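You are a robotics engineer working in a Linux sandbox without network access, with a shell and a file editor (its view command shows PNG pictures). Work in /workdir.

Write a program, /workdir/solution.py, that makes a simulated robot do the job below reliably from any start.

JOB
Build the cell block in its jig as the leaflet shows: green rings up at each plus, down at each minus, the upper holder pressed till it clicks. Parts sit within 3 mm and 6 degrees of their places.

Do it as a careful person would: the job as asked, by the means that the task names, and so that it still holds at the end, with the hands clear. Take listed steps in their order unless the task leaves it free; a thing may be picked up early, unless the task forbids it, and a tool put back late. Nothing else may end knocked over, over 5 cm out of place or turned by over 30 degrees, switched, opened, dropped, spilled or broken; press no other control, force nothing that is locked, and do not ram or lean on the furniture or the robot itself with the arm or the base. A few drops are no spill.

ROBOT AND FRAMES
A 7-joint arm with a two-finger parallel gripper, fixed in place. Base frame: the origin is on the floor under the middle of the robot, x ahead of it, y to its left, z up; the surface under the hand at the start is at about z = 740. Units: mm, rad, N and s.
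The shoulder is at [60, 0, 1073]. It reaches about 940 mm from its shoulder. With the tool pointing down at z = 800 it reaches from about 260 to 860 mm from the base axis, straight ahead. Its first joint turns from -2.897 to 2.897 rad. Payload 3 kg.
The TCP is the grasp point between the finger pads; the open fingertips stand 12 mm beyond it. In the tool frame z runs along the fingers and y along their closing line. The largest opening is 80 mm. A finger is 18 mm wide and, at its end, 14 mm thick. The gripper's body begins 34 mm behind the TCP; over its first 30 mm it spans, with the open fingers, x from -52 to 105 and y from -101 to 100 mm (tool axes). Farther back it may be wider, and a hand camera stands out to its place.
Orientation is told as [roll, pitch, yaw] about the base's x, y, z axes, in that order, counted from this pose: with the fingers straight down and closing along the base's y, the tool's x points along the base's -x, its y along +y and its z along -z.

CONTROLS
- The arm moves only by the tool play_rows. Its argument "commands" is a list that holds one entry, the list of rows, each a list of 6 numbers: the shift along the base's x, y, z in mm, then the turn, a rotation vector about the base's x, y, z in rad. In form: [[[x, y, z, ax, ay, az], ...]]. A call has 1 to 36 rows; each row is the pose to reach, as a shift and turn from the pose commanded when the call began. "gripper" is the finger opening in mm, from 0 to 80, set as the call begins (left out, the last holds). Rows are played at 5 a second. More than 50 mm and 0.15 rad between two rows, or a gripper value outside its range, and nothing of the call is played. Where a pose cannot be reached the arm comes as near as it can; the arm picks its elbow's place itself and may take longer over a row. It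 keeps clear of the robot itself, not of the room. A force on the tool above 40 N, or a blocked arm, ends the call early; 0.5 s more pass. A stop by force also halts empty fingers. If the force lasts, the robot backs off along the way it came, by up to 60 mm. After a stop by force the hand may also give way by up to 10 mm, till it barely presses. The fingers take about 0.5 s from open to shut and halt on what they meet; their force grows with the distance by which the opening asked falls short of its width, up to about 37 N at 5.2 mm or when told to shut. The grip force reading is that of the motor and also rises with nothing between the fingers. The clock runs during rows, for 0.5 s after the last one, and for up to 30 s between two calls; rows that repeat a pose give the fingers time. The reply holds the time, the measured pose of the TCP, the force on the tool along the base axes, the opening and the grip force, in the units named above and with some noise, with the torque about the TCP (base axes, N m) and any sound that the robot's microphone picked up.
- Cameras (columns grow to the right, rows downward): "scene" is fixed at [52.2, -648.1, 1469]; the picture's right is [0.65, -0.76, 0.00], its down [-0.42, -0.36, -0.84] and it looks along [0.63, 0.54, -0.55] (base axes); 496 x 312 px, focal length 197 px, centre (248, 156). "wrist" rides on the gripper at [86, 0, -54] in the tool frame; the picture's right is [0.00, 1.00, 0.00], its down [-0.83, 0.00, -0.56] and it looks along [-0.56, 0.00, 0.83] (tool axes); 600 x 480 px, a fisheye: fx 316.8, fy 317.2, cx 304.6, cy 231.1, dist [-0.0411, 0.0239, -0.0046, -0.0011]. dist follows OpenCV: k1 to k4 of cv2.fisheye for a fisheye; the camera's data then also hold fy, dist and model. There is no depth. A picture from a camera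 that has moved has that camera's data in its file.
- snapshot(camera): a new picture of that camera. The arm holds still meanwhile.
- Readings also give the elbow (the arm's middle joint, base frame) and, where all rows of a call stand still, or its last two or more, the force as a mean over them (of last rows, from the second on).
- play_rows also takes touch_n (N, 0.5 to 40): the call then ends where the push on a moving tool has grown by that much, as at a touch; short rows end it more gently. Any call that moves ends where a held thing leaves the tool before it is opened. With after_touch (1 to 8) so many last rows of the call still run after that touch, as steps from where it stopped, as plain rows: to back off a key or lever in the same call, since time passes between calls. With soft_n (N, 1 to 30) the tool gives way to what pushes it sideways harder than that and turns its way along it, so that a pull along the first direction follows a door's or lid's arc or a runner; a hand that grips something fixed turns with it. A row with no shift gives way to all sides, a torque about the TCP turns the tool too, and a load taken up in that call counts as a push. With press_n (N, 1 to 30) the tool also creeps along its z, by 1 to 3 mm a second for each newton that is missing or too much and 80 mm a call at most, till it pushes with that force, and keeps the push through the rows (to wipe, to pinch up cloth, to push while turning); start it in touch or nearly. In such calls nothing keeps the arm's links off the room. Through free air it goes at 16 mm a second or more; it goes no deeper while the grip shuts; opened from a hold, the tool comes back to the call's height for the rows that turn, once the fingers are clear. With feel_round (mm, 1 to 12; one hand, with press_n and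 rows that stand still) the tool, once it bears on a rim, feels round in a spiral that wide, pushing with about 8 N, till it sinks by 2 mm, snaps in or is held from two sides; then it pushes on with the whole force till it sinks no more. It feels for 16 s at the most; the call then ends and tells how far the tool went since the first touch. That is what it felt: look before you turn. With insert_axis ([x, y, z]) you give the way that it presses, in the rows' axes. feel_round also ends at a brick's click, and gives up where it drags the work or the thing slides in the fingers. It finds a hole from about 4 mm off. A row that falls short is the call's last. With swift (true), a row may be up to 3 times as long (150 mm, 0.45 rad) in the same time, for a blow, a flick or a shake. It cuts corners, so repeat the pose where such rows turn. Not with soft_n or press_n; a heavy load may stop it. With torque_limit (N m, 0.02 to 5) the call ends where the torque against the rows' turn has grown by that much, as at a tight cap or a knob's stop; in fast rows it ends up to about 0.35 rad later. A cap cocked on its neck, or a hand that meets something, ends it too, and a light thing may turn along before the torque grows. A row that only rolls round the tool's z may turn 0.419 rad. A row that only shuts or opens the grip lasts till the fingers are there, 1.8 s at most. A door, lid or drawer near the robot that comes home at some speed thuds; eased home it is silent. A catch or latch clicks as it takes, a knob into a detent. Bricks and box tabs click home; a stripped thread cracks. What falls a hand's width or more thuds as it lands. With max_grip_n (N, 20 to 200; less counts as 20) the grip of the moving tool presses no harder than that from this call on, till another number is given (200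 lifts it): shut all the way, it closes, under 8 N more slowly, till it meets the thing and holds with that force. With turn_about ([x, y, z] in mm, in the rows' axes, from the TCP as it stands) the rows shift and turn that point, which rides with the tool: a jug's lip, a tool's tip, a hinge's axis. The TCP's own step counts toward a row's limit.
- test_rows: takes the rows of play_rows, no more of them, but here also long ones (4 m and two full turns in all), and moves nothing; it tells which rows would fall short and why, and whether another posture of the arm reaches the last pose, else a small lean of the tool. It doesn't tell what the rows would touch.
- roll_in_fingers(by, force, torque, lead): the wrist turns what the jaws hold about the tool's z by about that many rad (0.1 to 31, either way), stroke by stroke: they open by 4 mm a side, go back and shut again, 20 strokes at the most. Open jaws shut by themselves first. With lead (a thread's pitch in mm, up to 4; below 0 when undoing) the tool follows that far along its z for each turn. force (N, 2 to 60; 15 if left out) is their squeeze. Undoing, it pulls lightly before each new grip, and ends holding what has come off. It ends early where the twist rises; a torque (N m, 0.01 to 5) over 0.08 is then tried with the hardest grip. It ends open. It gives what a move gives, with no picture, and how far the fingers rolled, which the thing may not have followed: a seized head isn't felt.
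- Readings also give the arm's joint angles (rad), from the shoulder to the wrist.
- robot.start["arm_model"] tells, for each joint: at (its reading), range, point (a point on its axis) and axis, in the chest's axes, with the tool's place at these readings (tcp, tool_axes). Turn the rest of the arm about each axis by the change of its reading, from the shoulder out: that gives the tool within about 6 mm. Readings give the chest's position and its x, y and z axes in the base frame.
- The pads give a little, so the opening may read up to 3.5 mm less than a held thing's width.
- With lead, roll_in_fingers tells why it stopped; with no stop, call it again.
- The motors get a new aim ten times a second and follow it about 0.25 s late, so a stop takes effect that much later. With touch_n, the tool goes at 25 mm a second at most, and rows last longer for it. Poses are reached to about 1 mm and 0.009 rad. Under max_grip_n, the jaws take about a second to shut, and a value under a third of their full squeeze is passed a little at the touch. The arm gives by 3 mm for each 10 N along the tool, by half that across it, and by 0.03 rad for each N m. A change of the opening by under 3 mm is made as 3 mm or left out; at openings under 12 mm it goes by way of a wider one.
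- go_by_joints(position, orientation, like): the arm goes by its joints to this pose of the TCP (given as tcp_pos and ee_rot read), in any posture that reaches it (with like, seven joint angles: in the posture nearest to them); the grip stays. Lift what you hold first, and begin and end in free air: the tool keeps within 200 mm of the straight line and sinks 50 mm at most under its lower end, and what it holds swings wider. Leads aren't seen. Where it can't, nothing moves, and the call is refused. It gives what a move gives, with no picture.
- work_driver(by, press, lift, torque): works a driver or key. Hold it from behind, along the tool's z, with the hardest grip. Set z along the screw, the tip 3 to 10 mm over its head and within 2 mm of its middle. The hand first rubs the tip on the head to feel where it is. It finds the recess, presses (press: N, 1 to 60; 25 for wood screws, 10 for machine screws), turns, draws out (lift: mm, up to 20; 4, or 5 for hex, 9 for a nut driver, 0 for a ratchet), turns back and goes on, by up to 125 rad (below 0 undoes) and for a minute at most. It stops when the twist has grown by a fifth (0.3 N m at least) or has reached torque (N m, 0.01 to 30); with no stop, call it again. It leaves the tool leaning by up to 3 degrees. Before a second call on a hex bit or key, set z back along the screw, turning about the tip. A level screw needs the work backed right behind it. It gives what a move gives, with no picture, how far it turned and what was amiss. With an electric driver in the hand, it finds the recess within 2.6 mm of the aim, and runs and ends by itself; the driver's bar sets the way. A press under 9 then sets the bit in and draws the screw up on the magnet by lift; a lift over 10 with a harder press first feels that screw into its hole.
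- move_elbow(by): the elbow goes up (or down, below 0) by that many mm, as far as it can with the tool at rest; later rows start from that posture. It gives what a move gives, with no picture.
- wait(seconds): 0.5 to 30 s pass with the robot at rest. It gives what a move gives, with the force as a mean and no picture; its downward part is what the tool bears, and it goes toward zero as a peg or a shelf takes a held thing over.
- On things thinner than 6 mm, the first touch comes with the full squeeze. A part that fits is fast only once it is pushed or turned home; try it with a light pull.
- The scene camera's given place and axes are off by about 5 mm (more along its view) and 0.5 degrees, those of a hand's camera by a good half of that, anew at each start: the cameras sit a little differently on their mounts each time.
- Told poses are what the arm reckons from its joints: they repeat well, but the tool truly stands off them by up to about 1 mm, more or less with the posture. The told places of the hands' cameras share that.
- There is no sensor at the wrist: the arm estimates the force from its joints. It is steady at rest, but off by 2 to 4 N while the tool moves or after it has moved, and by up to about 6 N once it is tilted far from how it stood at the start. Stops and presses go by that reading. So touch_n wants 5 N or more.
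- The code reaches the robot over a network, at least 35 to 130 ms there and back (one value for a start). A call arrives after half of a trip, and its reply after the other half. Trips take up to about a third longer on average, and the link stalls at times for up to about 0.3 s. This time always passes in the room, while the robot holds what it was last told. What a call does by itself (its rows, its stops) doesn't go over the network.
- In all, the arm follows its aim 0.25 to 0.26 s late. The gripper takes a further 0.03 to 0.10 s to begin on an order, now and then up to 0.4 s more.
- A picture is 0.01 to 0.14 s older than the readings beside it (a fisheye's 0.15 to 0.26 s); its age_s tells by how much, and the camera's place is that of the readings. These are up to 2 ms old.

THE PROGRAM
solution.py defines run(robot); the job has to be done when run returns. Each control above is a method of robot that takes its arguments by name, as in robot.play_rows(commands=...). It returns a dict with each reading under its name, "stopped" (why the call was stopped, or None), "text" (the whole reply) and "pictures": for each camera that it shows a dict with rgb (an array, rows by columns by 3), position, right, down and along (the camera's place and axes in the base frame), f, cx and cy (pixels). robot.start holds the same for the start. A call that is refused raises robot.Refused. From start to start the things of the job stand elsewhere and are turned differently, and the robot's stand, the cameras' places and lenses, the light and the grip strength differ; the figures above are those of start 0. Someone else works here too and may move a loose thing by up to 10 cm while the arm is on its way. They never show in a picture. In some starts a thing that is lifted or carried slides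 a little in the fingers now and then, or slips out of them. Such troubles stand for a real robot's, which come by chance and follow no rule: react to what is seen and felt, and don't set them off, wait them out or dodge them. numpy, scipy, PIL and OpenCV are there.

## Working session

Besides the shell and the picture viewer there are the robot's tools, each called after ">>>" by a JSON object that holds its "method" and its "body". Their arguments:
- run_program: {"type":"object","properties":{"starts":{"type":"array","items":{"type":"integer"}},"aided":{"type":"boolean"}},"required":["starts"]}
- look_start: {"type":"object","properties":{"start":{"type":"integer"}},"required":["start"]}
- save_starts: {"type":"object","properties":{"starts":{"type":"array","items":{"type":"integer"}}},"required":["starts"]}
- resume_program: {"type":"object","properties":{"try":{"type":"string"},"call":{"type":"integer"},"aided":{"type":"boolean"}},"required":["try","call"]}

Start 0 reads:
t: 0.0
tcp_pos: [372.5, 310.8, 1037.5]
ee_rot: [0.0, 0.0, 0.0]
contact_force: [0.0, 0.0, 0.0]
torque: [0.0, 0.0, 0.0]
opening: 80.1
gripper_force: 0.1
joint angles: [0.777, -0.281, 0.007, 2.468, 0.002, 0.955, 0.782]
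elbow: [54.0, -4.9, 1399.1]
chest position: [-0.1, -0.1, 1073.0]
chest axes: [[1.0, 0.0, 0.0], [0.0, 1.0, 0.0], [0.0, 0.0, 1.0]]
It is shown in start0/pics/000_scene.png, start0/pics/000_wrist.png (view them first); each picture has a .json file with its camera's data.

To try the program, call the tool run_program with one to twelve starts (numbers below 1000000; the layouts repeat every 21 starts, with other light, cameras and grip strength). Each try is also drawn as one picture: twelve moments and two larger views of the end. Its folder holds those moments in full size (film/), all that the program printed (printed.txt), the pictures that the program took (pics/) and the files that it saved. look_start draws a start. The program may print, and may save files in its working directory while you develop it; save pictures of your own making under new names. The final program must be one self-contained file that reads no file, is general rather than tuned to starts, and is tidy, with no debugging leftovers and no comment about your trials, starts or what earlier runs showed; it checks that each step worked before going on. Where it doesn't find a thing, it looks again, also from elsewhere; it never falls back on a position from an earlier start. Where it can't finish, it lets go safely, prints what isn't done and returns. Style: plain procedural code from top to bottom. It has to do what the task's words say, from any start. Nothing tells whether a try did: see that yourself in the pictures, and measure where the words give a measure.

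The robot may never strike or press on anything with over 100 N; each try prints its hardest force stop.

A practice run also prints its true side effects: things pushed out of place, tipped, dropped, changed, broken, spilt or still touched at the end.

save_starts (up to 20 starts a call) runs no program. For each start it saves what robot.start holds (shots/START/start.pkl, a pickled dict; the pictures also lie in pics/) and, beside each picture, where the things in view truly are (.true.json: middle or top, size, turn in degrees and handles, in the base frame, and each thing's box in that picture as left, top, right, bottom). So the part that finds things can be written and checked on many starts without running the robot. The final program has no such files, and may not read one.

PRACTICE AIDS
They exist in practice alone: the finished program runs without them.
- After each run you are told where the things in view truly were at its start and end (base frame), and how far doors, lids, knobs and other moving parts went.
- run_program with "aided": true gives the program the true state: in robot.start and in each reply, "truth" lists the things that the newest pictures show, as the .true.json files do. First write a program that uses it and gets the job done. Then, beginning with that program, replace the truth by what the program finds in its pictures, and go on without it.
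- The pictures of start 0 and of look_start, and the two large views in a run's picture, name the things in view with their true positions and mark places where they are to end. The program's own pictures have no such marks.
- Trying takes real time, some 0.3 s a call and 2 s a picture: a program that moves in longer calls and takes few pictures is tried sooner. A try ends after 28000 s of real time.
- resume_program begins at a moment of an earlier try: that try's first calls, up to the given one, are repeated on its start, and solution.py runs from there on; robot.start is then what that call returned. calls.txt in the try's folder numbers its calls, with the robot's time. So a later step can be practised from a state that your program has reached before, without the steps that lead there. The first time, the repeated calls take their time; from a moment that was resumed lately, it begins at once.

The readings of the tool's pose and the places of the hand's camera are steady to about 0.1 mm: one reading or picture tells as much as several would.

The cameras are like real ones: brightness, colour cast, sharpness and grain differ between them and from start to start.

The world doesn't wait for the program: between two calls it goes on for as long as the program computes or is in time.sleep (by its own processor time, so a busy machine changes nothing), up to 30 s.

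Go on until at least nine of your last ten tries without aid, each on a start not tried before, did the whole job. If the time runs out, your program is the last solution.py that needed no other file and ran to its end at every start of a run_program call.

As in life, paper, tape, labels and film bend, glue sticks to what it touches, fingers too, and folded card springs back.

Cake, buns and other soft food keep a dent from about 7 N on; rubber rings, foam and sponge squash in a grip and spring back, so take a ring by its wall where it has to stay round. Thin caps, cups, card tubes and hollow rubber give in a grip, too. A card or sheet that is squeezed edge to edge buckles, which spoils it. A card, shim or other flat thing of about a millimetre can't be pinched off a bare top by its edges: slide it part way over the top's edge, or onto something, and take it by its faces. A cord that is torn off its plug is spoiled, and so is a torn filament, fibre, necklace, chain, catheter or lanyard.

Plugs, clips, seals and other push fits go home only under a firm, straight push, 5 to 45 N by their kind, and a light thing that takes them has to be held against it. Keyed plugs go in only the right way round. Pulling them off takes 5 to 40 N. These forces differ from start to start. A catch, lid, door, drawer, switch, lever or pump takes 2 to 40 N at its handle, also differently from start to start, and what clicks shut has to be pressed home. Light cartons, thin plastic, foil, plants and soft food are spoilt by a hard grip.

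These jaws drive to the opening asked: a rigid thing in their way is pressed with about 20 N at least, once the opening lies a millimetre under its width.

```bash
cd /workdir; ls -laR . | head -50; cat start0/pics/*.json
```

```text
.:
total 16
drwxr-xr-x  4 agent agent 4096 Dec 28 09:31 .
drwxr-xr-x 22 root  root  4096 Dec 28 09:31 ..
drwxr-xr-x  2 agent agent 4096 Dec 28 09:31 pics
drwxr-xr-x  3 agent agent 4096 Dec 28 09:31 start0

./pics:
total 8
drwxr-xr-x 2 agent agent 4096 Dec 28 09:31 .
drwxr-xr-x 4 agent agent 4096 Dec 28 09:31 ..

./start0:
total 12
drwxr-xr-x 3 agent agent 4096 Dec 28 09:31 .
drwxr-xr-x 4 agent agent 4096 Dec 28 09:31 ..
drwxr-xr-x 2 agent agent 4096 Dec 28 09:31 pics

./start0/pics:
total 616
drwxr-xr-x 2 agent agent   4096 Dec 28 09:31 .
drwxr-xr-x 3 agent agent   4096 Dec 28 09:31 ..
-rw-r--r-- 1 agent agent    195 Jan  1  1970 000_scene.json
-rw-r--r-- 1 agent agent 248635 Jan  1  1970 000_scene.png
-rw-r--r-- 1 agent agent    268 Jan  1  1970 000_wrist.json
-rw-r--r-- 1 agent agent 362629 Jan  1  1970 000_wrist.png
{"position": [52.2, -648.1, 1469.0], "right": [0.6514, -0.7588, 0.0], "down": [-0.4158, -0.3569, -0.8365], "along": [0.6347, 0.5449, -0.5479], "f": 197.3, "cx": 248.0, "cy": 156.0, "age_s": 0.11}{"position": [286.8, 311.2, 1090.8], "right": [-0.0008, 1.0, 0.0002], "down": [0.8271, 0.0006, 0.562], "along": [0.562, 0.0006, -0.8271], "f": 316.8, "cx": 304.6, "cy": 231.1, "fy": 317.2, "dist": [-0.0411, 0.0239, -0.0046, -0.0011], "model": "fisheye", "age_s": 0.22}
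```

View /workdir/start0/pics/000_scene.png

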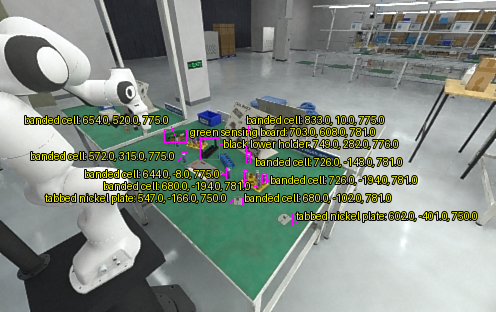

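View /workdir/start0/pics/000_wrist.png

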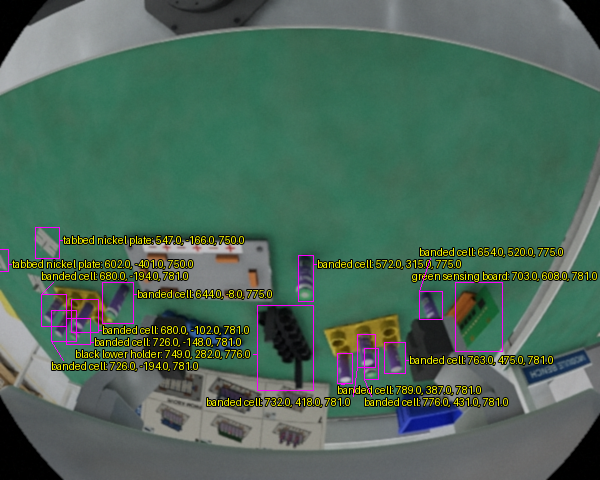

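>>> {"method": "save_starts", "body": {"starts": [0,1,2,3,4,5,6,7,8,9,10,11,12,13,14,15,16,17,18,19]}}

```text
shots/0: start.pkl, pics/000_scene.true.json, pics/000_wrist.true.json
shots/1: start.pkl, pics/000_scene.true.json, pics/000_wrist.true.json
shots/2: start.pkl, pics/000_scene.true.json, pics/000_wrist.true.json
shots/3: start.pkl, pics/000_scene.true.json, pics/000_wrist.true.json
shots/4: start.pkl, pics/000_scene.true.json, pics/000_wrist.true.json
shots/5: start.pkl, pics/000_scene.true.json, pics/000_wrist.true.json
shots/6: start.pkl, pics/000_scene.true.json, pics/000_wrist.true.json
shots/7: start.pkl, pics/000_scene.true.json, pics/000_wrist.true.json
shots/8: start.pkl, pics/000_scene.true.json, pics/000_wrist.true.json
shots/9: start.pkl, pics/000_scene.true.json, pics/000_wrist.true.json
shots/10: start.pkl, pics/000_scene.true.json, pics/000_wrist.true.json
shots/11: start.pkl, pics/000_scene.true.json, pics/000_wrist.true.json
shots/12: start.pkl, pics/000_scene.true.json, pics/000_wrist.true.json
shots/13: start.pkl, pics/000_scene.true.json, pics/000_wrist.true.json
shots/14: start.pkl, pics/000_scene.true.json, pics/000_wrist.true.json
shots/15: start.pkl, pics/000_scene.true.json, pics/000_wrist.true.json
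shots/16: start.pkl, pics/000_scene.true.json, pics/000_wrist.true.json
shots/17: start.pkl, pics/000_scene.true.json, pics/000_wrist.true.json
shots/18: start.pkl, pics/000_scene.true.json, pics/000_wrist.true.json
shots/19: start.pkl, pics/000_scene.true.json, pics/000_wrist.true.json
```

>>> {"method": "look_start", "body": {"start": 1}}

```text
t: 0.0
tcp_pos: [388.2, 175.3, 1024.8]
ee_rot: [0.0, -0.001, 0.0]
contact_force: [0.0, 0.0, 0.0]
torque: [0.0, 0.0, 0.0]
opening: 80.0
gripper_force: 0.1
joint angles: [0.457, -0.489, 0.035, 2.688, 0.017, 0.942, 0.476]
elbow: [-9.0, -30.9, 1391.0]
chest position: [0.0, 0.0, 1072.9]
chest axes: [[1.0, 0.0, 0.0], [0.0, 1.0, 0.0], [0.0, 0.0, 1.0]]
pictures: runs/002_start1/pics/000_scene.png, runs/002_start1/pics/000_wrist.png
```

```bash
cd /workdir; cat shots/0/pics/000_scene.true.json; echo; cat shots/0/pics/000_wrist.true.json; echo; python3 -c "
import pickle
d=pickle.load(open('shots/0/start.pkl','rb'))
for k,v in d.items():
    if k!='pictures': print(k,':',v)
print({k:list(v.keys()) for k,v in d['pictures'].items()})
"; nproc; free -g; python3 -V; pip list 2>/dev/null
```

```text
{"time_s": 0.0, "things": [{"name": "black lower holder", "centre": [749.0, 282.0, 776.0], "size": [166.0, 60.0, 73.0], "yaw": 16.0, "tilt": 0, "foot_top_z": [740.0, 813.0], "box": [200, 138, 219, 159]}, {"name": "green sensing board", "centre": [703.0, 608.0, 781.0], "size": [154.0, 7.0, 66.0], "yaw": -15.0, "tilt": 0, "foot_top_z": [748.0, 814.0], "box": [164, 129, 186, 142]}, {"name": "banded cell", "centre": [726.0, -148.0, 781.0], "size": [21.0, 21.0, 70.0], "yaw": 20.0, "tilt": 0, "foot_top_z": [746.0, 816.0], "box": [255, 169, 259, 179]}, {"name": "banded cell", "centre": [644.0, -8.0, 775.0], "size": [21.0, 21.0, 70.0], "yaw": 143.0,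 "tilt": 0, "foot_top_z": [740.0, 810.0], "box": [226, 167, 231, 179]}, {"name": "banded cell", "centre": [726.0, -194.0, 781.0], "size": [21.0, 21.0, 70.0], "yaw": 114.0, "tilt": 180, "foot_top_z": [746.0, 816.0], "box": [262, 173, 266, 183]}, {"name": "banded cell", "centre": [680.0, -194.0, 781.0], "size": [21.0, 21.0, 70.0], "yaw": 67.0, "tilt": 180, "foot_top_z": [746.0, 816.0], "box": [257, 177, 261, 187]}, {"name": "banded cell", "centre": [833.0, 10.0, 775.0], "size": [21.0, 21.0, 70.0], "yaw": -86.0, "tilt": 0, "foot_top_z": [740.0, 810.0], "box": [246, 152, 250, 163]}, {"name": "banded cell", "centre": [572.0, 315.0, 775.0], "size": [21.0, 21.0, 70.0], "yaw": -113.0, "tilt": 0, "foot_top_z": [740.0, 810.0], "box": [181, 152, 187, 163]}, {"name": "banded cell", "centre": [680.0, -102.0, 781.0], "size": [21.0, 21.0, 70.0], "yaw": -121.0, "tilt": 180, "foot_top_z": [746.0, 816.0], "box": [244, 170, 247, 180]}, {"name": "banded cell", "centre": [789.0, 387.0, 781.0], "size": [21.0, 21.0, 70.0], "yaw": -152.0, "tilt": 180, "foot_top_z": [746.0, 816.0]}, {"name": "banded cell", "centre": [776.0, 431.0, 781.0], "size": [21.0, 21.0, 70.0], "yaw": 114.0, "tilt": 0, "foot_top_z": [746.0, 816.0]}, {"name": "banded cell", "centre": [654.0, 520.0, 775.0], "size": [21.0, 21.0, 70.0], "yaw": -4.0, "tilt": 0, "foot_top_z": [740.0, 810.0], "box": [175, 137, 179, 147]}, {"name": "banded cell", "centre": [732.0, 418.0, 781.0], "size": [21.0, 21.0, 70.0], "yaw": 67.0, "tilt": 180, "foot_top_z": [746.0, 816.0]}, {"name": "banded cell", "centre": [763.0, 475.0, 781.0], "size": [21.0, 21.0, 70.0], "yaw": 20.0, "tilt": 180, "foot_top_z": [746.0, 816.0]}, {"name": "tabbed nickel plate", "centre": [602.0, -401.0, 750.0], "size": [45.0, 54.0, 20.0], "yaw": -99.0, "tilt": 0, "foot_top_z":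 [740.0, 760.0], "box": [277, 213, 292, 225]}, {"name": "tabbed nickel plate", "centre": [547.0, -166.0, 750.0], "size": [45.0, 54.0, 20.0], "yaw": 130.0, "tilt": 0, "foot_top_z": [740.0, 760.0], "box": [233, 197, 242, 205]}]}
{"time_s": 0.0, "things": [{"name": "black lower holder", "centre": [749.0, 282.0, 776.0], "size": [166.0, 60.0, 73.0], "yaw": 16.0, "tilt": 0, "foot_top_z": [740.0, 813.0], "box": [257, 305, 313, 390]}, {"name": "green sensing board", "centre": [703.0, 608.0, 781.0], "size": [154.0, 7.0, 66.0], "yaw": -15.0, "tilt": 0, "foot_top_z": [748.0, 814.0], "box": [455, 282, 502, 351]}, {"name": "banded cell", "centre": [726.0, -148.0, 781.0], "size": [21.0, 21.0, 70.0], "yaw": 20.0, "tilt": 0, "foot_top_z": [746.0, 816.0], "box": [66, 318, 90, 344]}, {"name": "banded cell", "centre": [644.0, -8.0, 775.0], "size": [21.0, 21.0, 70.0], "yaw": 143.0, "tilt": 0, "foot_top_z": [740.0, 810.0], "box": [102, 282, 133, 323]}, {"name": "banded cell", "centre": [726.0, -194.0, 781.0], "size": [21.0, 21.0, 70.0], "yaw": 114.0, "tilt": 180, "foot_top_z": [746.0, 816.0], "box": [51, 310, 76, 341]}, {"name": "banded cell", "centre": [680.0, -194.0, 781.0], "size": [21.0, 21.0, 70.0], "yaw": 67.0, "tilt": 180, "foot_top_z": [746.0, 816.0], "box": [41, 294, 66, 326]}, {"name": "banded cell", "centre": [833.0, 10.0, 775.0], "size": [21.0, 21.0, 70.0], "yaw": -86.0, "tilt": 0, "foot_top_z": [740.0, 810.0]}, {"name": "banded cell", "centre": [572.0, 315.0, 775.0], "size": [21.0, 21.0, 70.0], "yaw": -113.0, "tilt": 0, "foot_top_z": [740.0, 810.0], "box": [298, 255, 313, 301]}, {"name": "banded cell", "centre": [680.0, -102.0, 781.0], "size": [21.0, 21.0, 70.0], "yaw": -121.0, "tilt": 180, "foot_top_z": [746.0, 816.0], "box": [71, 299, 98, 332]}, {"name": "banded cell", "centre":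 [789.0, 387.0, 781.0], "size": [21.0, 21.0, 70.0], "yaw": -152.0, "tilt": 180, "foot_top_z": [746.0, 816.0], "box": [337, 353, 352, 383]}, {"name": "banded cell", "centre": [776.0, 431.0, 781.0], "size": [21.0, 21.0, 70.0], "yaw": 114.0, "tilt": 0, "foot_top_z": [746.0, 816.0], "box": [364, 348, 378, 379]}, {"name": "banded cell", "centre": [654.0, 520.0, 775.0], "size": [21.0, 21.0, 70.0], "yaw": -4.0, "tilt": 0, "foot_top_z": [740.0, 810.0], "box": [419, 291, 442, 319]}, {"name": "banded cell", "centre": [732.0, 418.0, 781.0], "size": [21.0, 21.0, 70.0], "yaw": 67.0, "tilt": 180, "foot_top_z": [746.0, 816.0], "box": [357, 334, 375, 367]}, {"name": "banded cell", "centre": [763.0, 475.0, 781.0], "size": [21.0, 21.0, 70.0], "yaw": 20.0, "tilt": 180, "foot_top_z": [746.0, 816.0], "box": [384, 342, 405, 373]}, {"name": "tabbed nickel plate", "centre": [602.0, -401.0, 750.0], "size": [45.0, 54.0, 20.0], "yaw": -99.0, "tilt": 0, "foot_top_z": [740.0, 760.0], "box": [-11, 249, 8, 271]}, {"name": "tabbed nickel plate", "centre": [547.0, -166.0, 750.0], "size": [45.0, 54.0, 20.0], "yaw": 130.0, "tilt": 0, "foot_top_z": [740.0, 760.0], "box": [35, 227, 59, 258]}]}
stopped : None
text : t: 0.0
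tcp_pos: [372.5, 310.8, 1037.5]
ee_rot: [0.0, 0.0, 0.0]
contact_force: [0.0, 0.0, 0.0]
torque: [0.0, 0.0, 0.0]
opening: 80.1
gripper_force: 0.1
joint angles: [0.777, -0.281, 0.007, 2.468, 0.002, 0.955, 0.782]
elbow: [54.0, -4.9, 1399.1]
chest position: [-0.1, -0.1, 1073.0]
chest axes: [[1.0, 0.0, 0.0], [0.0, 1.0, 0.0], [0.0, 0.0, 1.0]]
t : 0.0
tcp_pos : [372.5, 310.8, 1037.5]
ee_rot : [0.0, 0.0, 0.0]
contact_force : [0.0, 0.0, 0.0]
torque : [0.0, 0.0, 0.0]
opening : 80.1
gripper_force : 0.1
joint angles : [0.777, -0.281, 0.007, 2.468, 0.002, 0.955, 0.782]
elbow : [54.0, -4.9, 1399.1]
chest position : [-0.1, -0.1, 1073.0]
chest axes : [[1.0, 0.0, 0.0], [0.0, 1.0, 0.0], [0.0, 0.0, 1.0]]
arm_model : {'at': [0.77615, -0.2803, 0.00663, 2.46807, 0.00227, 0.95382, 0.78138], 'range': [[-2.86234, 2.86234], [-1.72788, 1.72788], [-2.86234, 2.86234], [0.10472, 3.03687], [-2.86234, 2.86234], [-0.57596, 3.12414], [-3.64774, 2.07694]], 'point': [[60.0, 0.0, 0.0], [60.0, 0.0, 0.0], [-2.4, -61.3, 303.7], [53.8, -5.3, 326.5], [310.0, 249.0, 171.6], [310.0, 249.0, 171.6], [372.4, 310.9, 64.6]], 'axis': [[0.0, 0.0, 1.0], [-0.7005, 0.7136, 0.0], [-0.1975, -0.1938, 0.961], [-0.7051, 0.7091, -0.0018], [0.5792, 0.5744, -0.5785], [-0.7041, 0.7101, 0.0], [0.0, 0.0, -1.0]], 'slides': [False, False, False, False, False, False, False], 'tcp': [372.4, 310.9, -35.4], 'tool_axes': [[-1.0, 0.0001, 0.0], [0.0001, 1.0, 0.0], [0.0, 0.0, -1.0]]}
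{'scene': ['position', 'right', 'down', 'along', 'f', 'cx', 'cy', 'age_s', 'rgb'], 'wrist': ['position', 'right', 'down', 'along', 'f', 'cx', 'cy', 'fy', 'dist', 'model', 'age_s', 'rgb']}
2
               total        used        free      shared  buff/cache   available
Mem:               3           0           3           0           0           3
Swap:              0           0           0
Python 3.13.15
```

View /workdir/runs/002_start1/pics/000_wrist.png

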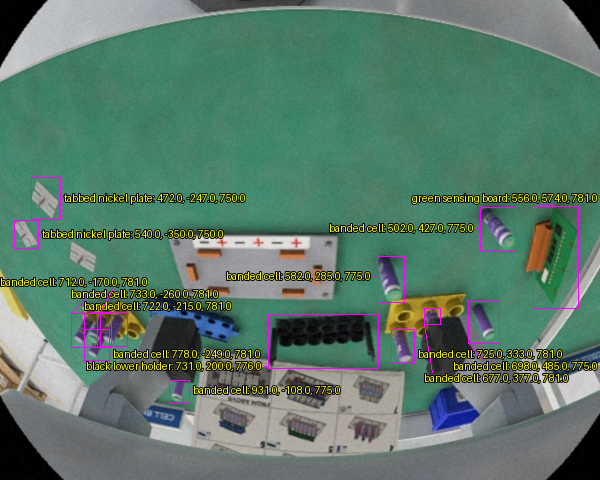

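View /workdir/shots/0/pics/000_wrist.png

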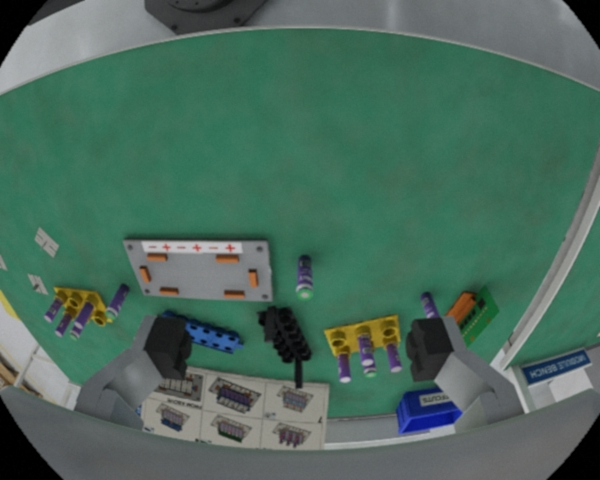

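```bash
cd /workdir; python3 -c "
import json,pickle
for s in range(20):
    d=pickle.load(open(f'shots/{s}/start.pkl','rb'))
    print('START',s,d['tcp_pos'],d['ee_rot'],d['chest position'])
    seen={}
    for c in ['scene','wrist']:
        for t in json.load(open(f'shots/{s}/pics/000_{c}.true.json'))['things']:
            seen[(t['name'],tuple(t.get('centre',[])))]=t
    if s<6:
      for k,t in sorted(seen.items()):
        print('   ',{a:b for a,b in t.items() if a!='box'})
    else:
      for k,t in sorted(seen.items()):
        if t['name'] not in('banded cell','tabbed nickel plate'):print('   ',{a:b for a,b in t.items() if a!='box'})
"
```

```text
START 0 [372.5, 310.8, 1037.5] [0.0, 0.0, 0.0] [-0.1, -0.1, 1073.0]
    {'name': 'banded cell', 'centre': [572.0, 315.0, 775.0], 'size': [21.0, 21.0, 70.0], 'yaw': -113.0, 'tilt': 0, 'foot_top_z': [740.0, 810.0]}
    {'name': 'banded cell', 'centre': [644.0, -8.0, 775.0], 'size': [21.0, 21.0, 70.0], 'yaw': 143.0, 'tilt': 0, 'foot_top_z': [740.0, 810.0]}
    {'name': 'banded cell', 'centre': [654.0, 520.0, 775.0], 'size': [21.0, 21.0, 70.0], 'yaw': -4.0, 'tilt': 0, 'foot_top_z': [740.0, 810.0]}
    {'name': 'banded cell', 'centre': [680.0, -194.0, 781.0], 'size': [21.0, 21.0, 70.0], 'yaw': 67.0, 'tilt': 180, 'foot_top_z': [746.0, 816.0]}
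    {'name': 'banded cell', 'centre': [680.0, -102.0, 781.0], 'size': [21.0, 21.0, 70.0], 'yaw': -121.0, 'tilt': 180, 'foot_top_z': [746.0, 816.0]}
    {'name': 'banded cell', 'centre': [726.0, -194.0, 781.0], 'size': [21.0, 21.0, 70.0], 'yaw': 114.0, 'tilt': 180, 'foot_top_z': [746.0, 816.0]}
    {'name': 'banded cell', 'centre': [726.0, -148.0, 781.0], 'size': [21.0, 21.0, 70.0], 'yaw': 20.0, 'tilt': 0, 'foot_top_z': [746.0, 816.0]}
    {'name': 'banded cell', 'centre': [732.0, 418.0, 781.0], 'size': [21.0, 21.0, 70.0], 'yaw': 67.0, 'tilt': 180, 'foot_top_z': [746.0, 816.0]}
    {'name': 'banded cell', 'centre': [763.0, 475.0, 781.0], 'size': [21.0, 21.0, 70.0], 'yaw': 20.0, 'tilt': 180, 'foot_top_z': [746.0, 816.0]}
    {'name': 'banded cell', 'centre': [776.0, 431.0, 781.0], 'size': [21.0, 21.0, 70.0], 'yaw': 114.0, 'tilt': 0, 'foot_top_z': [746.0, 816.0]}
    {'name': 'banded cell', 'centre': [789.0, 387.0, 781.0], 'size': [21.0, 21.0, 70.0], 'yaw': -152.0, 'tilt': 180, 'foot_top_z': [746.0, 816.0]}
    {'name': 'banded cell', 'centre': [833.0, 10.0, 775.0], 'size': [21.0, 21.0, 70.0], 'yaw': -86.0, 'tilt': 0, 'foot_top_z': [740.0, 810.0]}
    {'name': 'black lower holder', 'centre': [749.0, 282.0, 776.0], 'size': [166.0, 60.0, 73.0], 'yaw': 16.0, 'tilt': 0, 'foot_top_z': [740.0, 813.0]}
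    {'name': 'green sensing board', 'centre': [703.0, 608.0, 781.0], 'size': [154.0, 7.0, 66.0], 'yaw': -15.0, 'tilt': 0, 'foot_top_z': [748.0, 814.0]}
    {'name': 'tabbed nickel plate', 'centre': [547.0, -166.0, 750.0], 'size': [45.0, 54.0, 20.0], 'yaw': 130.0, 'tilt': 0, 'foot_top_z': [740.0, 760.0]}
    {'name': 'tabbed nickel plate', 'centre': [602.0, -401.0, 750.0], 'size': [45.0, 54.0, 20.0], 'yaw': -99.0, 'tilt': 0, 'foot_top_z': [740.0, 760.0]}
START 1 [388.2, 175.3, 1024.8] [0.0, -0.001, 0.0] [0.0, 0.0, 1072.9]
    {'name': 'banded cell', 'centre': [502.0, 427.0, 775.0], 'size': [21.0, 21.0, 70.0], 'yaw': -50.0, 'tilt': 0, 'foot_top_z': [740.0, 810.0]}
    {'name': 'banded cell', 'centre': [582.0, 285.0, 775.0], 'size': [21.0, 21.0, 70.0], 'yaw': 17.0, 'tilt': 0, 'foot_top_z': [740.0, 810.0]}
    {'name': 'banded cell', 'centre': [677.0, 377.0, 781.0], 'size': [21.0, 21.0, 70.0], 'yaw': 53.0, 'tilt': 180, 'foot_top_z': [746.0, 816.0]}
    {'name': 'banded cell', 'centre': [698.0, 485.0, 775.0], 'size': [21.0, 21.0, 70.0], 'yaw': 104.0, 'tilt': 0, 'foot_top_z': [740.0, 810.0]}
    {'name': 'banded cell', 'centre': [712.0, -170.0, 781.0], 'size': [21.0, 21.0, 70.0], 'yaw': -107.0, 'tilt': 180, 'foot_top_z': [746.0, 816.0]}
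    {'name': 'banded cell', 'centre': [721.0, 425.0, 781.0], 'size': [21.0, 21.0, 70.0], 'yaw': 6.0, 'tilt': 180, 'foot_top_z': [746.0, 816.0]}
    {'name': 'banded cell', 'centre': [722.0, -215.0, 781.0], 'size': [21.0, 21.0, 70.0], 'yaw': -13.0, 'tilt': 0, 'foot_top_z': [746.0, 816.0]}
    {'name': 'banded cell', 'centre': [725.0, 333.0, 781.0], 'size': [21.0, 21.0, 70.0], 'yaw': -166.0, 'tilt': 180, 'foot_top_z': [746.0, 816.0]}
    {'name': 'banded cell', 'centre': [733.0, -260.0, 781.0], 'size': [21.0, 21.0, 70.0], 'yaw': 81.0, 'tilt': 180, 'foot_top_z': [746.0, 816.0]}
    {'name': 'banded cell', 'centre': [778.0, -249.0, 781.0], 'size': [21.0, 21.0, 70.0], 'yaw': 128.0, 'tilt': 180, 'foot_top_z': [746.0, 816.0]}
    {'name': 'banded cell', 'centre': [802.0, -103.0, 775.0], 'size': [21.0, 21.0, 70.0], 'yaw': 37.0, 'tilt': 0, 'foot_top_z': [740.0, 810.0]}
    {'name': 'banded cell', 'centre': [931.0, -108.0, 775.0], 'size': [21.0, 21.0, 70.0], 'yaw': 36.0, 'tilt': 0, 'foot_top_z': [740.0, 810.0]}
    {'name': 'black lower holder', 'centre': [731.0, 200.0, 776.0], 'size': [166.0, 60.0, 73.0], 'yaw': -85.0, 'tilt': 0, 'foot_top_z': [740.0, 813.0]}
    {'name': 'green sensing board', 'centre': [556.0, 574.0, 781.0], 'size': [154.0, 7.0, 66.0], 'yaw': 15.0, 'tilt': 0, 'foot_top_z': [748.0, 814.0]}
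    {'name': 'tabbed nickel plate', 'centre': [472.0, -247.0, 750.0], 'size': [45.0, 54.0, 20.0], 'yaw': 132.0, 'tilt': 0, 'foot_top_z': [740.0, 760.0]}
    {'name': 'tabbed nickel plate', 'centre': [540.0, -350.0, 750.0], 'size': [45.0, 54.0, 20.0], 'yaw': 101.0, 'tilt': 0, 'foot_top_z': [740.0, 760.0]}
START 2 [499.4, 88.1, 1034.1] [0.002, 0.0, 0.0] [0.1, -0.2, 1072.9]
    {'name': 'banded cell', 'centre': [524.0, 450.0, 775.0], 'size': [21.0, 21.0, 70.0], 'yaw': 76.0, 'tilt': 0, 'foot_top_z': [740.0, 810.0]}
    {'name': 'banded cell', 'centre': [614.0, 395.0, 775.0], 'size': [21.0, 21.0, 70.0], 'yaw': -128.0, 'tilt': 0, 'foot_top_z': [740.0, 810.0]}
    {'name': 'banded cell', 'centre': [672.0, -122.0, 781.0], 'size': [21.0, 21.0, 70.0], 'yaw': 48.0, 'tilt': 180, 'foot_top_z': [746.0, 816.0]}
    {'name': 'banded cell', 'centre': [687.0, -78.0, 781.0], 'size': [21.0, 21.0, 70.0], 'yaw': -46.0, 'tilt': 0, 'foot_top_z': [746.0, 816.0]}
    {'name': 'banded cell', 'centre': [702.0, -35.0, 781.0], 'size': [21.0, 21.0, 70.0], 'yaw': -140.0, 'tilt': 180, 'foot_top_z': [746.0, 816.0]}
    {'name': 'banded cell', 'centre': [703.0, 502.0, 781.0], 'size': [21.0, 21.0, 70.0], 'yaw': 24.0, 'tilt': 180, 'foot_top_z': [746.0, 816.0]}
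    {'name': 'banded cell', 'centre': [716.0, -136.0, 781.0], 'size': [21.0, 21.0, 70.0], 'yaw': 95.0, 'tilt': 180, 'foot_top_z': [746.0, 816.0]}
    {'name': 'banded cell', 'centre': [723.0, 440.0, 781.0], 'size': [21.0, 21.0, 70.0], 'yaw': 165.0, 'tilt': 180, 'foot_top_z': [746.0, 816.0]}
    {'name': 'banded cell', 'centre': [744.0, 482.0, 781.0], 'size': [21.0, 21.0, 70.0], 'yaw': 71.0, 'tilt': 0, 'foot_top_z': [746.0, 816.0]}
    {'name': 'banded cell', 'centre': [764.0, 523.0, 781.0], 'size': [21.0, 21.0, 70.0], 'yaw': -23.0, 'tilt': 180, 'foot_top_z': [746.0, 816.0]}
    {'name': 'banded cell', 'centre': [835.0, -4.0, 775.0], 'size': [21.0, 21.0, 70.0], 'yaw': -128.0, 'tilt': 0, 'foot_top_z': [740.0, 810.0]}
    {'name': 'banded cell', 'centre': [843.0, -115.0, 775.0], 'size': [21.0, 21.0, 70.0], 'yaw': 11.0, 'tilt': 0, 'foot_top_z': [740.0, 810.0]}
    {'name': 'black lower holder', 'centre': [742.0, 299.0, 776.0], 'size': [166.0, 60.0, 73.0], 'yaw': -94.0, 'tilt': 0, 'foot_top_z': [740.0, 813.0]}
    {'name': 'green sensing board', 'centre': [705.0, 633.0, 781.0], 'size': [154.0, 7.0, 66.0], 'yaw': -20.0, 'tilt': 0, 'foot_top_z': [748.0, 814.0]}
    {'name': 'tabbed nickel plate', 'centre': [504.0, -140.0, 750.0], 'size': [45.0, 54.0, 20.0], 'yaw': -86.0, 'tilt': 0, 'foot_top_z': [740.0, 760.0]}
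    {'name': 'tabbed nickel plate', 'centre': [506.0, -279.0, 750.0], 'size': [45.0, 54.0, 20.0], 'yaw': 73.0, 'tilt': 0, 'foot_top_z': [740.0, 760.0]}
START 3 [454.9, -203.0, 979.7] [0.0, 0.0, 0.0] [-0.1, 0.0, 1073.0]
    {'name': 'banded cell', 'centre': [551.0, 360.0, 775.0], 'size': [21.0, 21.0, 70.0], 'yaw': 63.0, 'tilt': 0, 'foot_top_z': [740.0, 810.0]}
    {'name': 'banded cell', 'centre': [584.0, 270.0, 775.0], 'size': [21.0, 21.0, 70.0], 'yaw': 74.0, 'tilt': 0, 'foot_top_z': [740.0, 810.0]}
    {'name': 'banded cell', 'centre': [695.0, 376.0, 781.0], 'size': [21.0, 21.0, 70.0], 'yaw': 46.0, 'tilt': 180, 'foot_top_z': [746.0, 816.0]}
    {'name': 'banded cell', 'centre': [702.0, -140.0, 781.0], 'size': [21.0, 21.0, 70.0], 'yaw': -116.0, 'tilt': 180, 'foot_top_z': [746.0, 816.0]}
    {'name': 'banded cell', 'centre': [706.0, -186.0, 781.0], 'size': [21.0, 21.0, 70.0], 'yaw': -22.0, 'tilt': 0, 'foot_top_z': [746.0, 816.0]}
    {'name': 'banded cell', 'centre': [710.0, -232.0, 781.0], 'size': [21.0, 21.0, 70.0], 'yaw': 72.0, 'tilt': 180, 'foot_top_z': [746.0, 816.0]}
    {'name': 'banded cell', 'centre': [737.0, 326.0, 781.0], 'size': [21.0, 21.0, 70.0], 'yaw': -173.0, 'tilt': 180, 'foot_top_z': [746.0, 816.0]}
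    {'name': 'banded cell', 'centre': [741.0, 372.0, 781.0], 'size': [21.0, 21.0, 70.0], 'yaw': 93.0, 'tilt': 0, 'foot_top_z': [746.0, 816.0]}
    {'name': 'banded cell', 'centre': [744.0, 418.0, 781.0], 'size': [21.0, 21.0, 70.0], 'yaw': -1.0, 'tilt': 180, 'foot_top_z': [746.0, 816.0]}
    {'name': 'banded cell', 'centre': [756.0, -228.0, 781.0], 'size': [21.0, 21.0, 70.0], 'yaw': 119.0, 'tilt': 180, 'foot_top_z': [746.0, 816.0]}
    {'name': 'banded cell', 'centre': [879.0, -138.0, 775.0], 'size': [21.0, 21.0, 70.0], 'yaw': -72.0, 'tilt': 0, 'foot_top_z': [740.0, 810.0]}
    {'name': 'banded cell', 'centre': [909.0, -185.0, 775.0], 'size': [21.0, 21.0, 70.0], 'yaw': 98.0, 'tilt': 0, 'foot_top_z': [740.0, 810.0]}
    {'name': 'black lower holder', 'centre': [786.0, 199.0, 776.0], 'size': [166.0, 60.0, 73.0], 'yaw': 131.0, 'tilt': 0, 'foot_top_z': [740.0, 813.0]}
    {'name': 'green sensing board', 'centre': [599.0, 552.0, 781.0], 'size': [154.0, 7.0, 66.0], 'yaw': 5.0, 'tilt': 0, 'foot_top_z': [748.0, 814.0]}
    {'name': 'tabbed nickel plate', 'centre': [580.0, -240.0, 750.0], 'size': [45.0, 54.0, 20.0], 'yaw': -25.0, 'tilt': 0, 'foot_top_z': [740.0, 760.0]}
    {'name': 'tabbed nickel plate', 'centre': [721.0, -325.0, 750.0], 'size': [45.0, 54.0, 20.0], 'yaw': 66.0, 'tilt': 0, 'foot_top_z': [740.0, 760.0]}
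START 4 [443.1, 226.2, 1058.7] [-0.002, 0.002, 0.0] [-0.2, 0.0, 1073.1]
    {'name': 'banded cell', 'centre': [518.0, -109.0, 775.0], 'size': [21.0, 21.0, 70.0], 'yaw': -15.0, 'tilt': 0, 'foot_top_z': [740.0, 810.0]}
    {'name': 'banded cell', 'centre': [657.0, 478.0, 781.0], 'size': [21.0, 21.0, 70.0], 'yaw': -33.0, 'tilt': 0, 'foot_top_z': [746.0, 816.0]}
    {'name': 'banded cell', 'centre': [665.0, 432.0, 781.0], 'size': [21.0, 21.0, 70.0], 'yaw': 61.0, 'tilt': 180, 'foot_top_z': [746.0, 816.0]}
    {'name': 'banded cell', 'centre': [673.0, 387.0, 781.0], 'size': [21.0, 21.0, 70.0], 'yaw': 155.0, 'tilt': 0, 'foot_top_z': [746.0, 816.0]}
    {'name': 'banded cell', 'centre': [675.0, -90.0, 781.0], 'size': [21.0, 21.0, 70.0], 'yaw': -119.0, 'tilt': 180, 'foot_top_z': [746.0, 816.0]}
    {'name': 'banded cell', 'centre': [679.0, -182.0, 781.0], 'size': [21.0, 21.0, 70.0], 'yaw': 69.0, 'tilt': 180, 'foot_top_z': [746.0, 816.0]}
    {'name': 'banded cell', 'centre': [702.0, 486.0, 781.0], 'size': [21.0, 21.0, 70.0], 'yaw': 14.0, 'tilt': 180, 'foot_top_z': [746.0, 816.0]}
    {'name': 'banded cell', 'centre': [719.0, 395.0, 781.0], 'size': [21.0, 21.0, 70.0], 'yaw': -158.0, 'tilt': 180, 'foot_top_z': [746.0, 816.0]}
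    {'name': 'banded cell', 'centre': [725.0, -180.0, 781.0], 'size': [21.0, 21.0, 70.0], 'yaw': 116.0, 'tilt': 180, 'foot_top_z': [746.0, 816.0]}
    {'name': 'banded cell', 'centre': [792.0, 495.0, 775.0], 'size': [21.0, 21.0, 70.0], 'yaw': -89.0, 'tilt': 0, 'foot_top_z': [740.0, 810.0]}
    {'name': 'banded cell', 'centre': [831.0, -64.0, 775.0], 'size': [21.0, 21.0, 70.0], 'yaw': 105.0, 'tilt': 0, 'foot_top_z': [740.0, 810.0]}
    {'name': 'banded cell', 'centre': [875.0, -38.0, 775.0], 'size': [21.0, 21.0, 70.0], 'yaw': -83.0, 'tilt': 0, 'foot_top_z': [740.0, 810.0]}
    {'name': 'black lower holder', 'centre': [754.0, 230.0, 776.0], 'size': [166.0, 60.0, 73.0], 'yaw': -178.0, 'tilt': 0, 'foot_top_z': [740.0, 813.0]}
    {'name': 'green sensing board', 'centre': [639.0, 625.0, 781.0], 'size': [154.0, 7.0, 66.0], 'yaw': -21.0, 'tilt': 0, 'foot_top_z': [748.0, 814.0]}
    {'name': 'tabbed nickel plate', 'centre': [486.0, -6.0, 750.0], 'size': [45.0, 54.0, 20.0], 'yaw': -12.0, 'tilt': 0, 'foot_top_z': [740.0, 760.0]}
    {'name': 'tabbed nickel plate', 'centre': [645.0, -262.0, 750.0], 'size': [45.0, 54.0, 20.0], 'yaw': -8.0, 'tilt': 0, 'foot_top_z': [740.0, 760.0]}
START 5 [406.6, -14.8, 1067.0] [0.0, -0.002, 0.0] [-0.0, 0.1, 1073.0]
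    {'name': 'banded cell', 'centre': [545.0, 501.0, 775.0], 'size': [21.0, 21.0, 70.0], 'yaw': 72.0, 'tilt': 0, 'foot_top_z': [740.0, 810.0]}
    {'name': 'banded cell', 'centre': [624.0, 322.0, 775.0], 'size': [21.0, 21.0, 70.0], 'yaw': 0.0, 'tilt': 0, 'foot_top_z': [740.0, 810.0]}
    {'name': 'banded cell', 'centre': [652.0, -77.0, 775.0], 'size': [21.0, 21.0, 70.0], 'yaw': 104.0, 'tilt': 0, 'foot_top_z': [740.0, 810.0]}
    {'name': 'banded cell', 'centre': [746.0, 448.0, 781.0], 'size': [21.0, 21.0, 70.0], 'yaw': 18.0, 'tilt': 180, 'foot_top_z': [746.0, 816.0]}
    {'name': 'banded cell', 'centre': [758.0, -37.0, 775.0], 'size': [21.0, 21.0, 70.0], 'yaw': 156.0, 'tilt': 0, 'foot_top_z': [740.0, 810.0]}
    {'name': 'banded cell', 'centre': [759.0, -211.0, 781.0], 'size': [21.0, 21.0, 70.0], 'yaw': 63.0, 'tilt': 180, 'foot_top_z': [746.0, 816.0]}
    {'name': 'banded cell', 'centre': [759.0, 384.0, 781.0], 'size': [21.0, 21.0, 70.0], 'yaw': 159.0, 'tilt': 180, 'foot_top_z': [746.0, 816.0]}
    {'name': 'banded cell', 'centre': [766.0, -120.0, 781.0], 'size': [21.0, 21.0, 70.0], 'yaw': -125.0, 'tilt': 180, 'foot_top_z': [746.0, 816.0]}
    {'name': 'banded cell', 'centre': [784.0, 423.0, 781.0], 'size': [21.0, 21.0, 70.0], 'yaw': 65.0, 'tilt': 0, 'foot_top_z': [746.0, 816.0]}
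    {'name': 'banded cell', 'centre': [805.0, -215.0, 781.0], 'size': [21.0, 21.0, 70.0], 'yaw': 110.0, 'tilt': 180, 'foot_top_z': [746.0, 816.0]}
    {'name': 'banded cell', 'centre': [808.0, -169.0, 781.0], 'size': [21.0, 21.0, 70.0], 'yaw': 16.0, 'tilt': 0, 'foot_top_z': [746.0, 816.0]}
    {'name': 'banded cell', 'centre': [809.0, 462.0, 781.0], 'size': [21.0, 21.0, 70.0], 'yaw': -29.0, 'tilt': 180, 'foot_top_z': [746.0, 816.0]}
    {'name': 'black lower holder', 'centre': [812.0, 233.0, 776.0], 'size': [166.0, 60.0, 73.0], 'yaw': -17.0, 'tilt': 0, 'foot_top_z': [740.0, 813.0]}
    {'name': 'green sensing board', 'centre': [620.0, 609.0, 781.0], 'size': [154.0, 7.0, 66.0], 'yaw': 28.0, 'tilt': 0, 'foot_top_z': [748.0, 814.0]}
    {'name': 'tabbed nickel plate', 'centre': [501.0, -195.0, 750.0], 'size': [45.0, 54.0, 20.0], 'yaw': 101.0, 'tilt': 0, 'foot_top_z': [740.0, 760.0]}
    {'name': 'tabbed nickel plate', 'centre': [665.0, -404.0, 750.0], 'size': [45.0, 54.0, 20.0], 'yaw': -13.0, 'tilt': 0, 'foot_top_z': [740.0, 760.0]}
START 6 [484.8, 19.9, 992.8] [0.002, 0.0, 0.0] [0.0, -0.2, 1073.1]
    {'name': 'black lower holder', 'centre': [833.0, 221.0, 776.0], 'size': [166.0, 60.0, 73.0], 'yaw': 7.0, 'tilt': 0, 'foot_top_z': [740.0, 813.0]}
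    {'name': 'green sensing board', 'centre': [620.0, 547.0, 781.0], 'size': [154.0, 7.0, 66.0], 'yaw': -18.0, 'tilt': 0, 'foot_top_z': [748.0, 814.0]}
START 7 [418.8, 33.2, 1060.8] [0.0, 0.0, 0.0] [0.2, 0.1, 1072.8]
    {'name': 'black lower holder', 'centre': [754.0, 214.0, 776.0], 'size': [166.0, 60.0, 73.0], 'yaw': 0.0, 'tilt': 0, 'foot_top_z': [740.0, 813.0]}
    {'name': 'green sensing board', 'centre': [548.0, 566.0, 781.0], 'size': [154.0, 7.0, 66.0], 'yaw': -42.0, 'tilt': 0, 'foot_top_z': [748.0, 814.0]}
START 8 [358.2, 158.0, 1083.3] [0.0, 0.0, 0.002] [-0.2, 0.1, 1073.2]
    {'name': 'black lower holder', 'centre': [767.0, 192.0, 776.0], 'size': [166.0, 60.0, 73.0], 'yaw': -70.0, 'tilt': 0, 'foot_top_z': [740.0, 813.0]}
    {'name': 'green sensing board', 'centre': [655.0, 566.0, 781.0], 'size': [154.0, 7.0, 66.0], 'yaw': -21.0, 'tilt': 0, 'foot_top_z': [748.0, 814.0]}
START 9 [386.9, 292.4, 1047.1] [0.0, 0.0, 0.0] [0.0, 0.0, 1072.9]
    {'name': 'black lower holder', 'centre': [732.0, 199.0, 776.0], 'size': [166.0, 60.0, 73.0], 'yaw': -77.0, 'tilt': 0, 'foot_top_z': [740.0, 813.0]}
    {'name': 'green sensing board', 'centre': [739.0, 525.0, 781.0], 'size': [154.0, 7.0, 66.0], 'yaw': 21.0, 'tilt': 0, 'foot_top_z': [748.0, 814.0]}
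START 10 [450.7, 170.2, 1050.6] [0.0, 0.0, -0.002] [0.1, -0.1, 1073.0]
    {'name': 'black lower holder', 'centre': [704.0, 246.0, 776.0], 'size': [166.0, 60.0, 73.0], 'yaw': -2.0, 'tilt': 0, 'foot_top_z': [740.0, 813.0]}
    {'name': 'green sensing board', 'centre': [699.0, 540.0, 781.0], 'size': [154.0, 7.0, 66.0], 'yaw': -1.0, 'tilt': 0, 'foot_top_z': [748.0, 814.0]}
START 11 [442.2, 239.4, 983.1] [0.0, 0.0, 0.0] [0.1, 0.0, 1073.1]
    {'name': 'black lower holder', 'centre': [718.0, 317.0, 776.0], 'size': [166.0, 60.0, 73.0], 'yaw': -6.0, 'tilt': 0, 'foot_top_z': [740.0, 813.0]}
    {'name': 'green sensing board', 'centre': [749.0, 577.0, 781.0], 'size': [154.0, 7.0, 66.0], 'yaw': 1.0, 'tilt': 0, 'foot_top_z': [748.0, 814.0]}
START 12 [373.3, -250.2, 1083.9] [0.0, 0.0, 0.0] [-0.2, -0.1, 1073.1]
    {'name': 'black lower holder', 'centre': [744.0, 199.0, 776.0], 'size': [166.0, 60.0, 73.0], 'yaw': 136.0, 'tilt': 0, 'foot_top_z': [740.0, 813.0]}
    {'name': 'green sensing board', 'centre': [671.0, 534.0, 781.0], 'size': [154.0, 7.0, 66.0], 'yaw': -30.0, 'tilt': 0, 'foot_top_z': [748.0, 814.0]}
START 13 [460.8, -143.2, 984.9] [0.0, 0.0, 0.0] [-0.1, -0.1, 1073.1]
    {'name': 'black lower holder', 'centre': [753.0, 192.0, 776.0], 'size': [166.0, 60.0, 73.0], 'yaw': 137.0, 'tilt': 0, 'foot_top_z': [740.0, 813.0]}
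    {'name': 'green sensing board', 'centre': [582.0, 568.0, 781.0], 'size': [154.0, 7.0, 66.0], 'yaw': -15.0, 'tilt': 0, 'foot_top_z': [748.0, 814.0]}
START 14 [438.8, -163.9, 1051.3] [0.0, 0.002, -0.002] [0.1, -0.1, 1073.0]
    {'name': 'black lower holder', 'centre': [746.0, 259.0, 776.0], 'size': [166.0, 60.0, 73.0], 'yaw': -86.0, 'tilt': 0, 'foot_top_z': [740.0, 813.0]}
    {'name': 'green sensing board', 'centre': [701.0, 580.0, 781.0], 'size': [154.0, 7.0, 66.0], 'yaw': 8.0, 'tilt': 0, 'foot_top_z': [748.0, 814.0]}
START 15 [539.5, 59.0, 1089.4] [0.0, 0.0, 0.0] [-0.1, -0.1, 1072.9]
    {'name': 'black lower holder', 'centre': [728.0, -335.0, 776.0], 'size': [166.0, 60.0, 73.0], 'yaw': 87.0, 'tilt': 0, 'foot_top_z': [740.0, 813.0]}
    {'name': 'green sensing board', 'centre': [852.0, 22.0, 781.0], 'size': [154.0, 7.0, 66.0], 'yaw': -76.0, 'tilt': 0, 'foot_top_z': [748.0, 814.0]}
START 16 [374.7, -120.1, 1049.8] [0.0, 0.0, 0.0] [0.0, 0.1, 1073.1]
    {'name': 'black lower holder', 'centre': [729.0, 205.0, 776.0], 'size': [166.0, 60.0, 73.0], 'yaw': 70.0, 'tilt': 0, 'foot_top_z': [740.0, 813.0]}
    {'name': 'green sensing board', 'centre': [719.0, 525.0, 781.0], 'size': [154.0, 7.0, 66.0], 'yaw': 3.0, 'tilt': 0, 'foot_top_z': [748.0, 814.0]}
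START 17 [513.8, -48.4, 1058.2] [0.0, 0.001, 0.0] [-0.1, -0.0, 1073.0]
    {'name': 'black lower holder', 'centre': [737.0, 318.0, 776.0], 'size': [166.0, 60.0, 73.0], 'yaw': 138.0, 'tilt': 0, 'foot_top_z': [740.0, 813.0]}
    {'name': 'green sensing board', 'centre': [666.0, 610.0, 781.0], 'size': [154.0, 7.0, 66.0], 'yaw': -17.0, 'tilt': 0, 'foot_top_z': [748.0, 814.0]}
START 18 [299.2, 363.8, 1015.5] [0.0, 0.0, -0.004] [-0.0, 0.2, 1072.8]
    {'name': 'black lower holder', 'centre': [772.0, 252.0, 776.0], 'size': [166.0, 60.0, 73.0], 'yaw': -145.0, 'tilt': 0, 'foot_top_z': [740.0, 813.0]}
    {'name': 'green sensing board', 'centre': [670.0, 610.0, 781.0], 'size': [154.0, 7.0, 66.0], 'yaw': 8.0, 'tilt': 0, 'foot_top_z': [748.0, 814.0]}
START 19 [402.2, 230.4, 993.3] [0.0, 0.0, 0.0] [0.0, -0.1, 1072.9]
    {'name': 'black lower holder', 'centre': [749.0, 208.0, 776.0], 'size': [166.0, 60.0, 73.0], 'yaw': -77.0, 'tilt': 0, 'foot_top_z': [740.0, 813.0]}
    {'name': 'green sensing board', 'centre': [708.0, 545.0, 781.0], 'size': [154.0, 7.0, 66.0], 'yaw': -13.0, 'tilt': 0, 'foot_top_z': [748.0, 814.0]}
```

```bash
cd /workdir; mkdir -p dev; python3 -c "
import cv2,numpy as np
for g in range(2):
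    ims=[cv2.imread(f'shots/{s}/pics/000_wrist.png') for s in range(g*9+2,g*9+11)]
    cv2.imwrite(f'dev/m{g}.png',np.vstack([np.hstack(ims[i*3:i*3+3]) for i in range(3)]))
"
```

```text
(no output)
```

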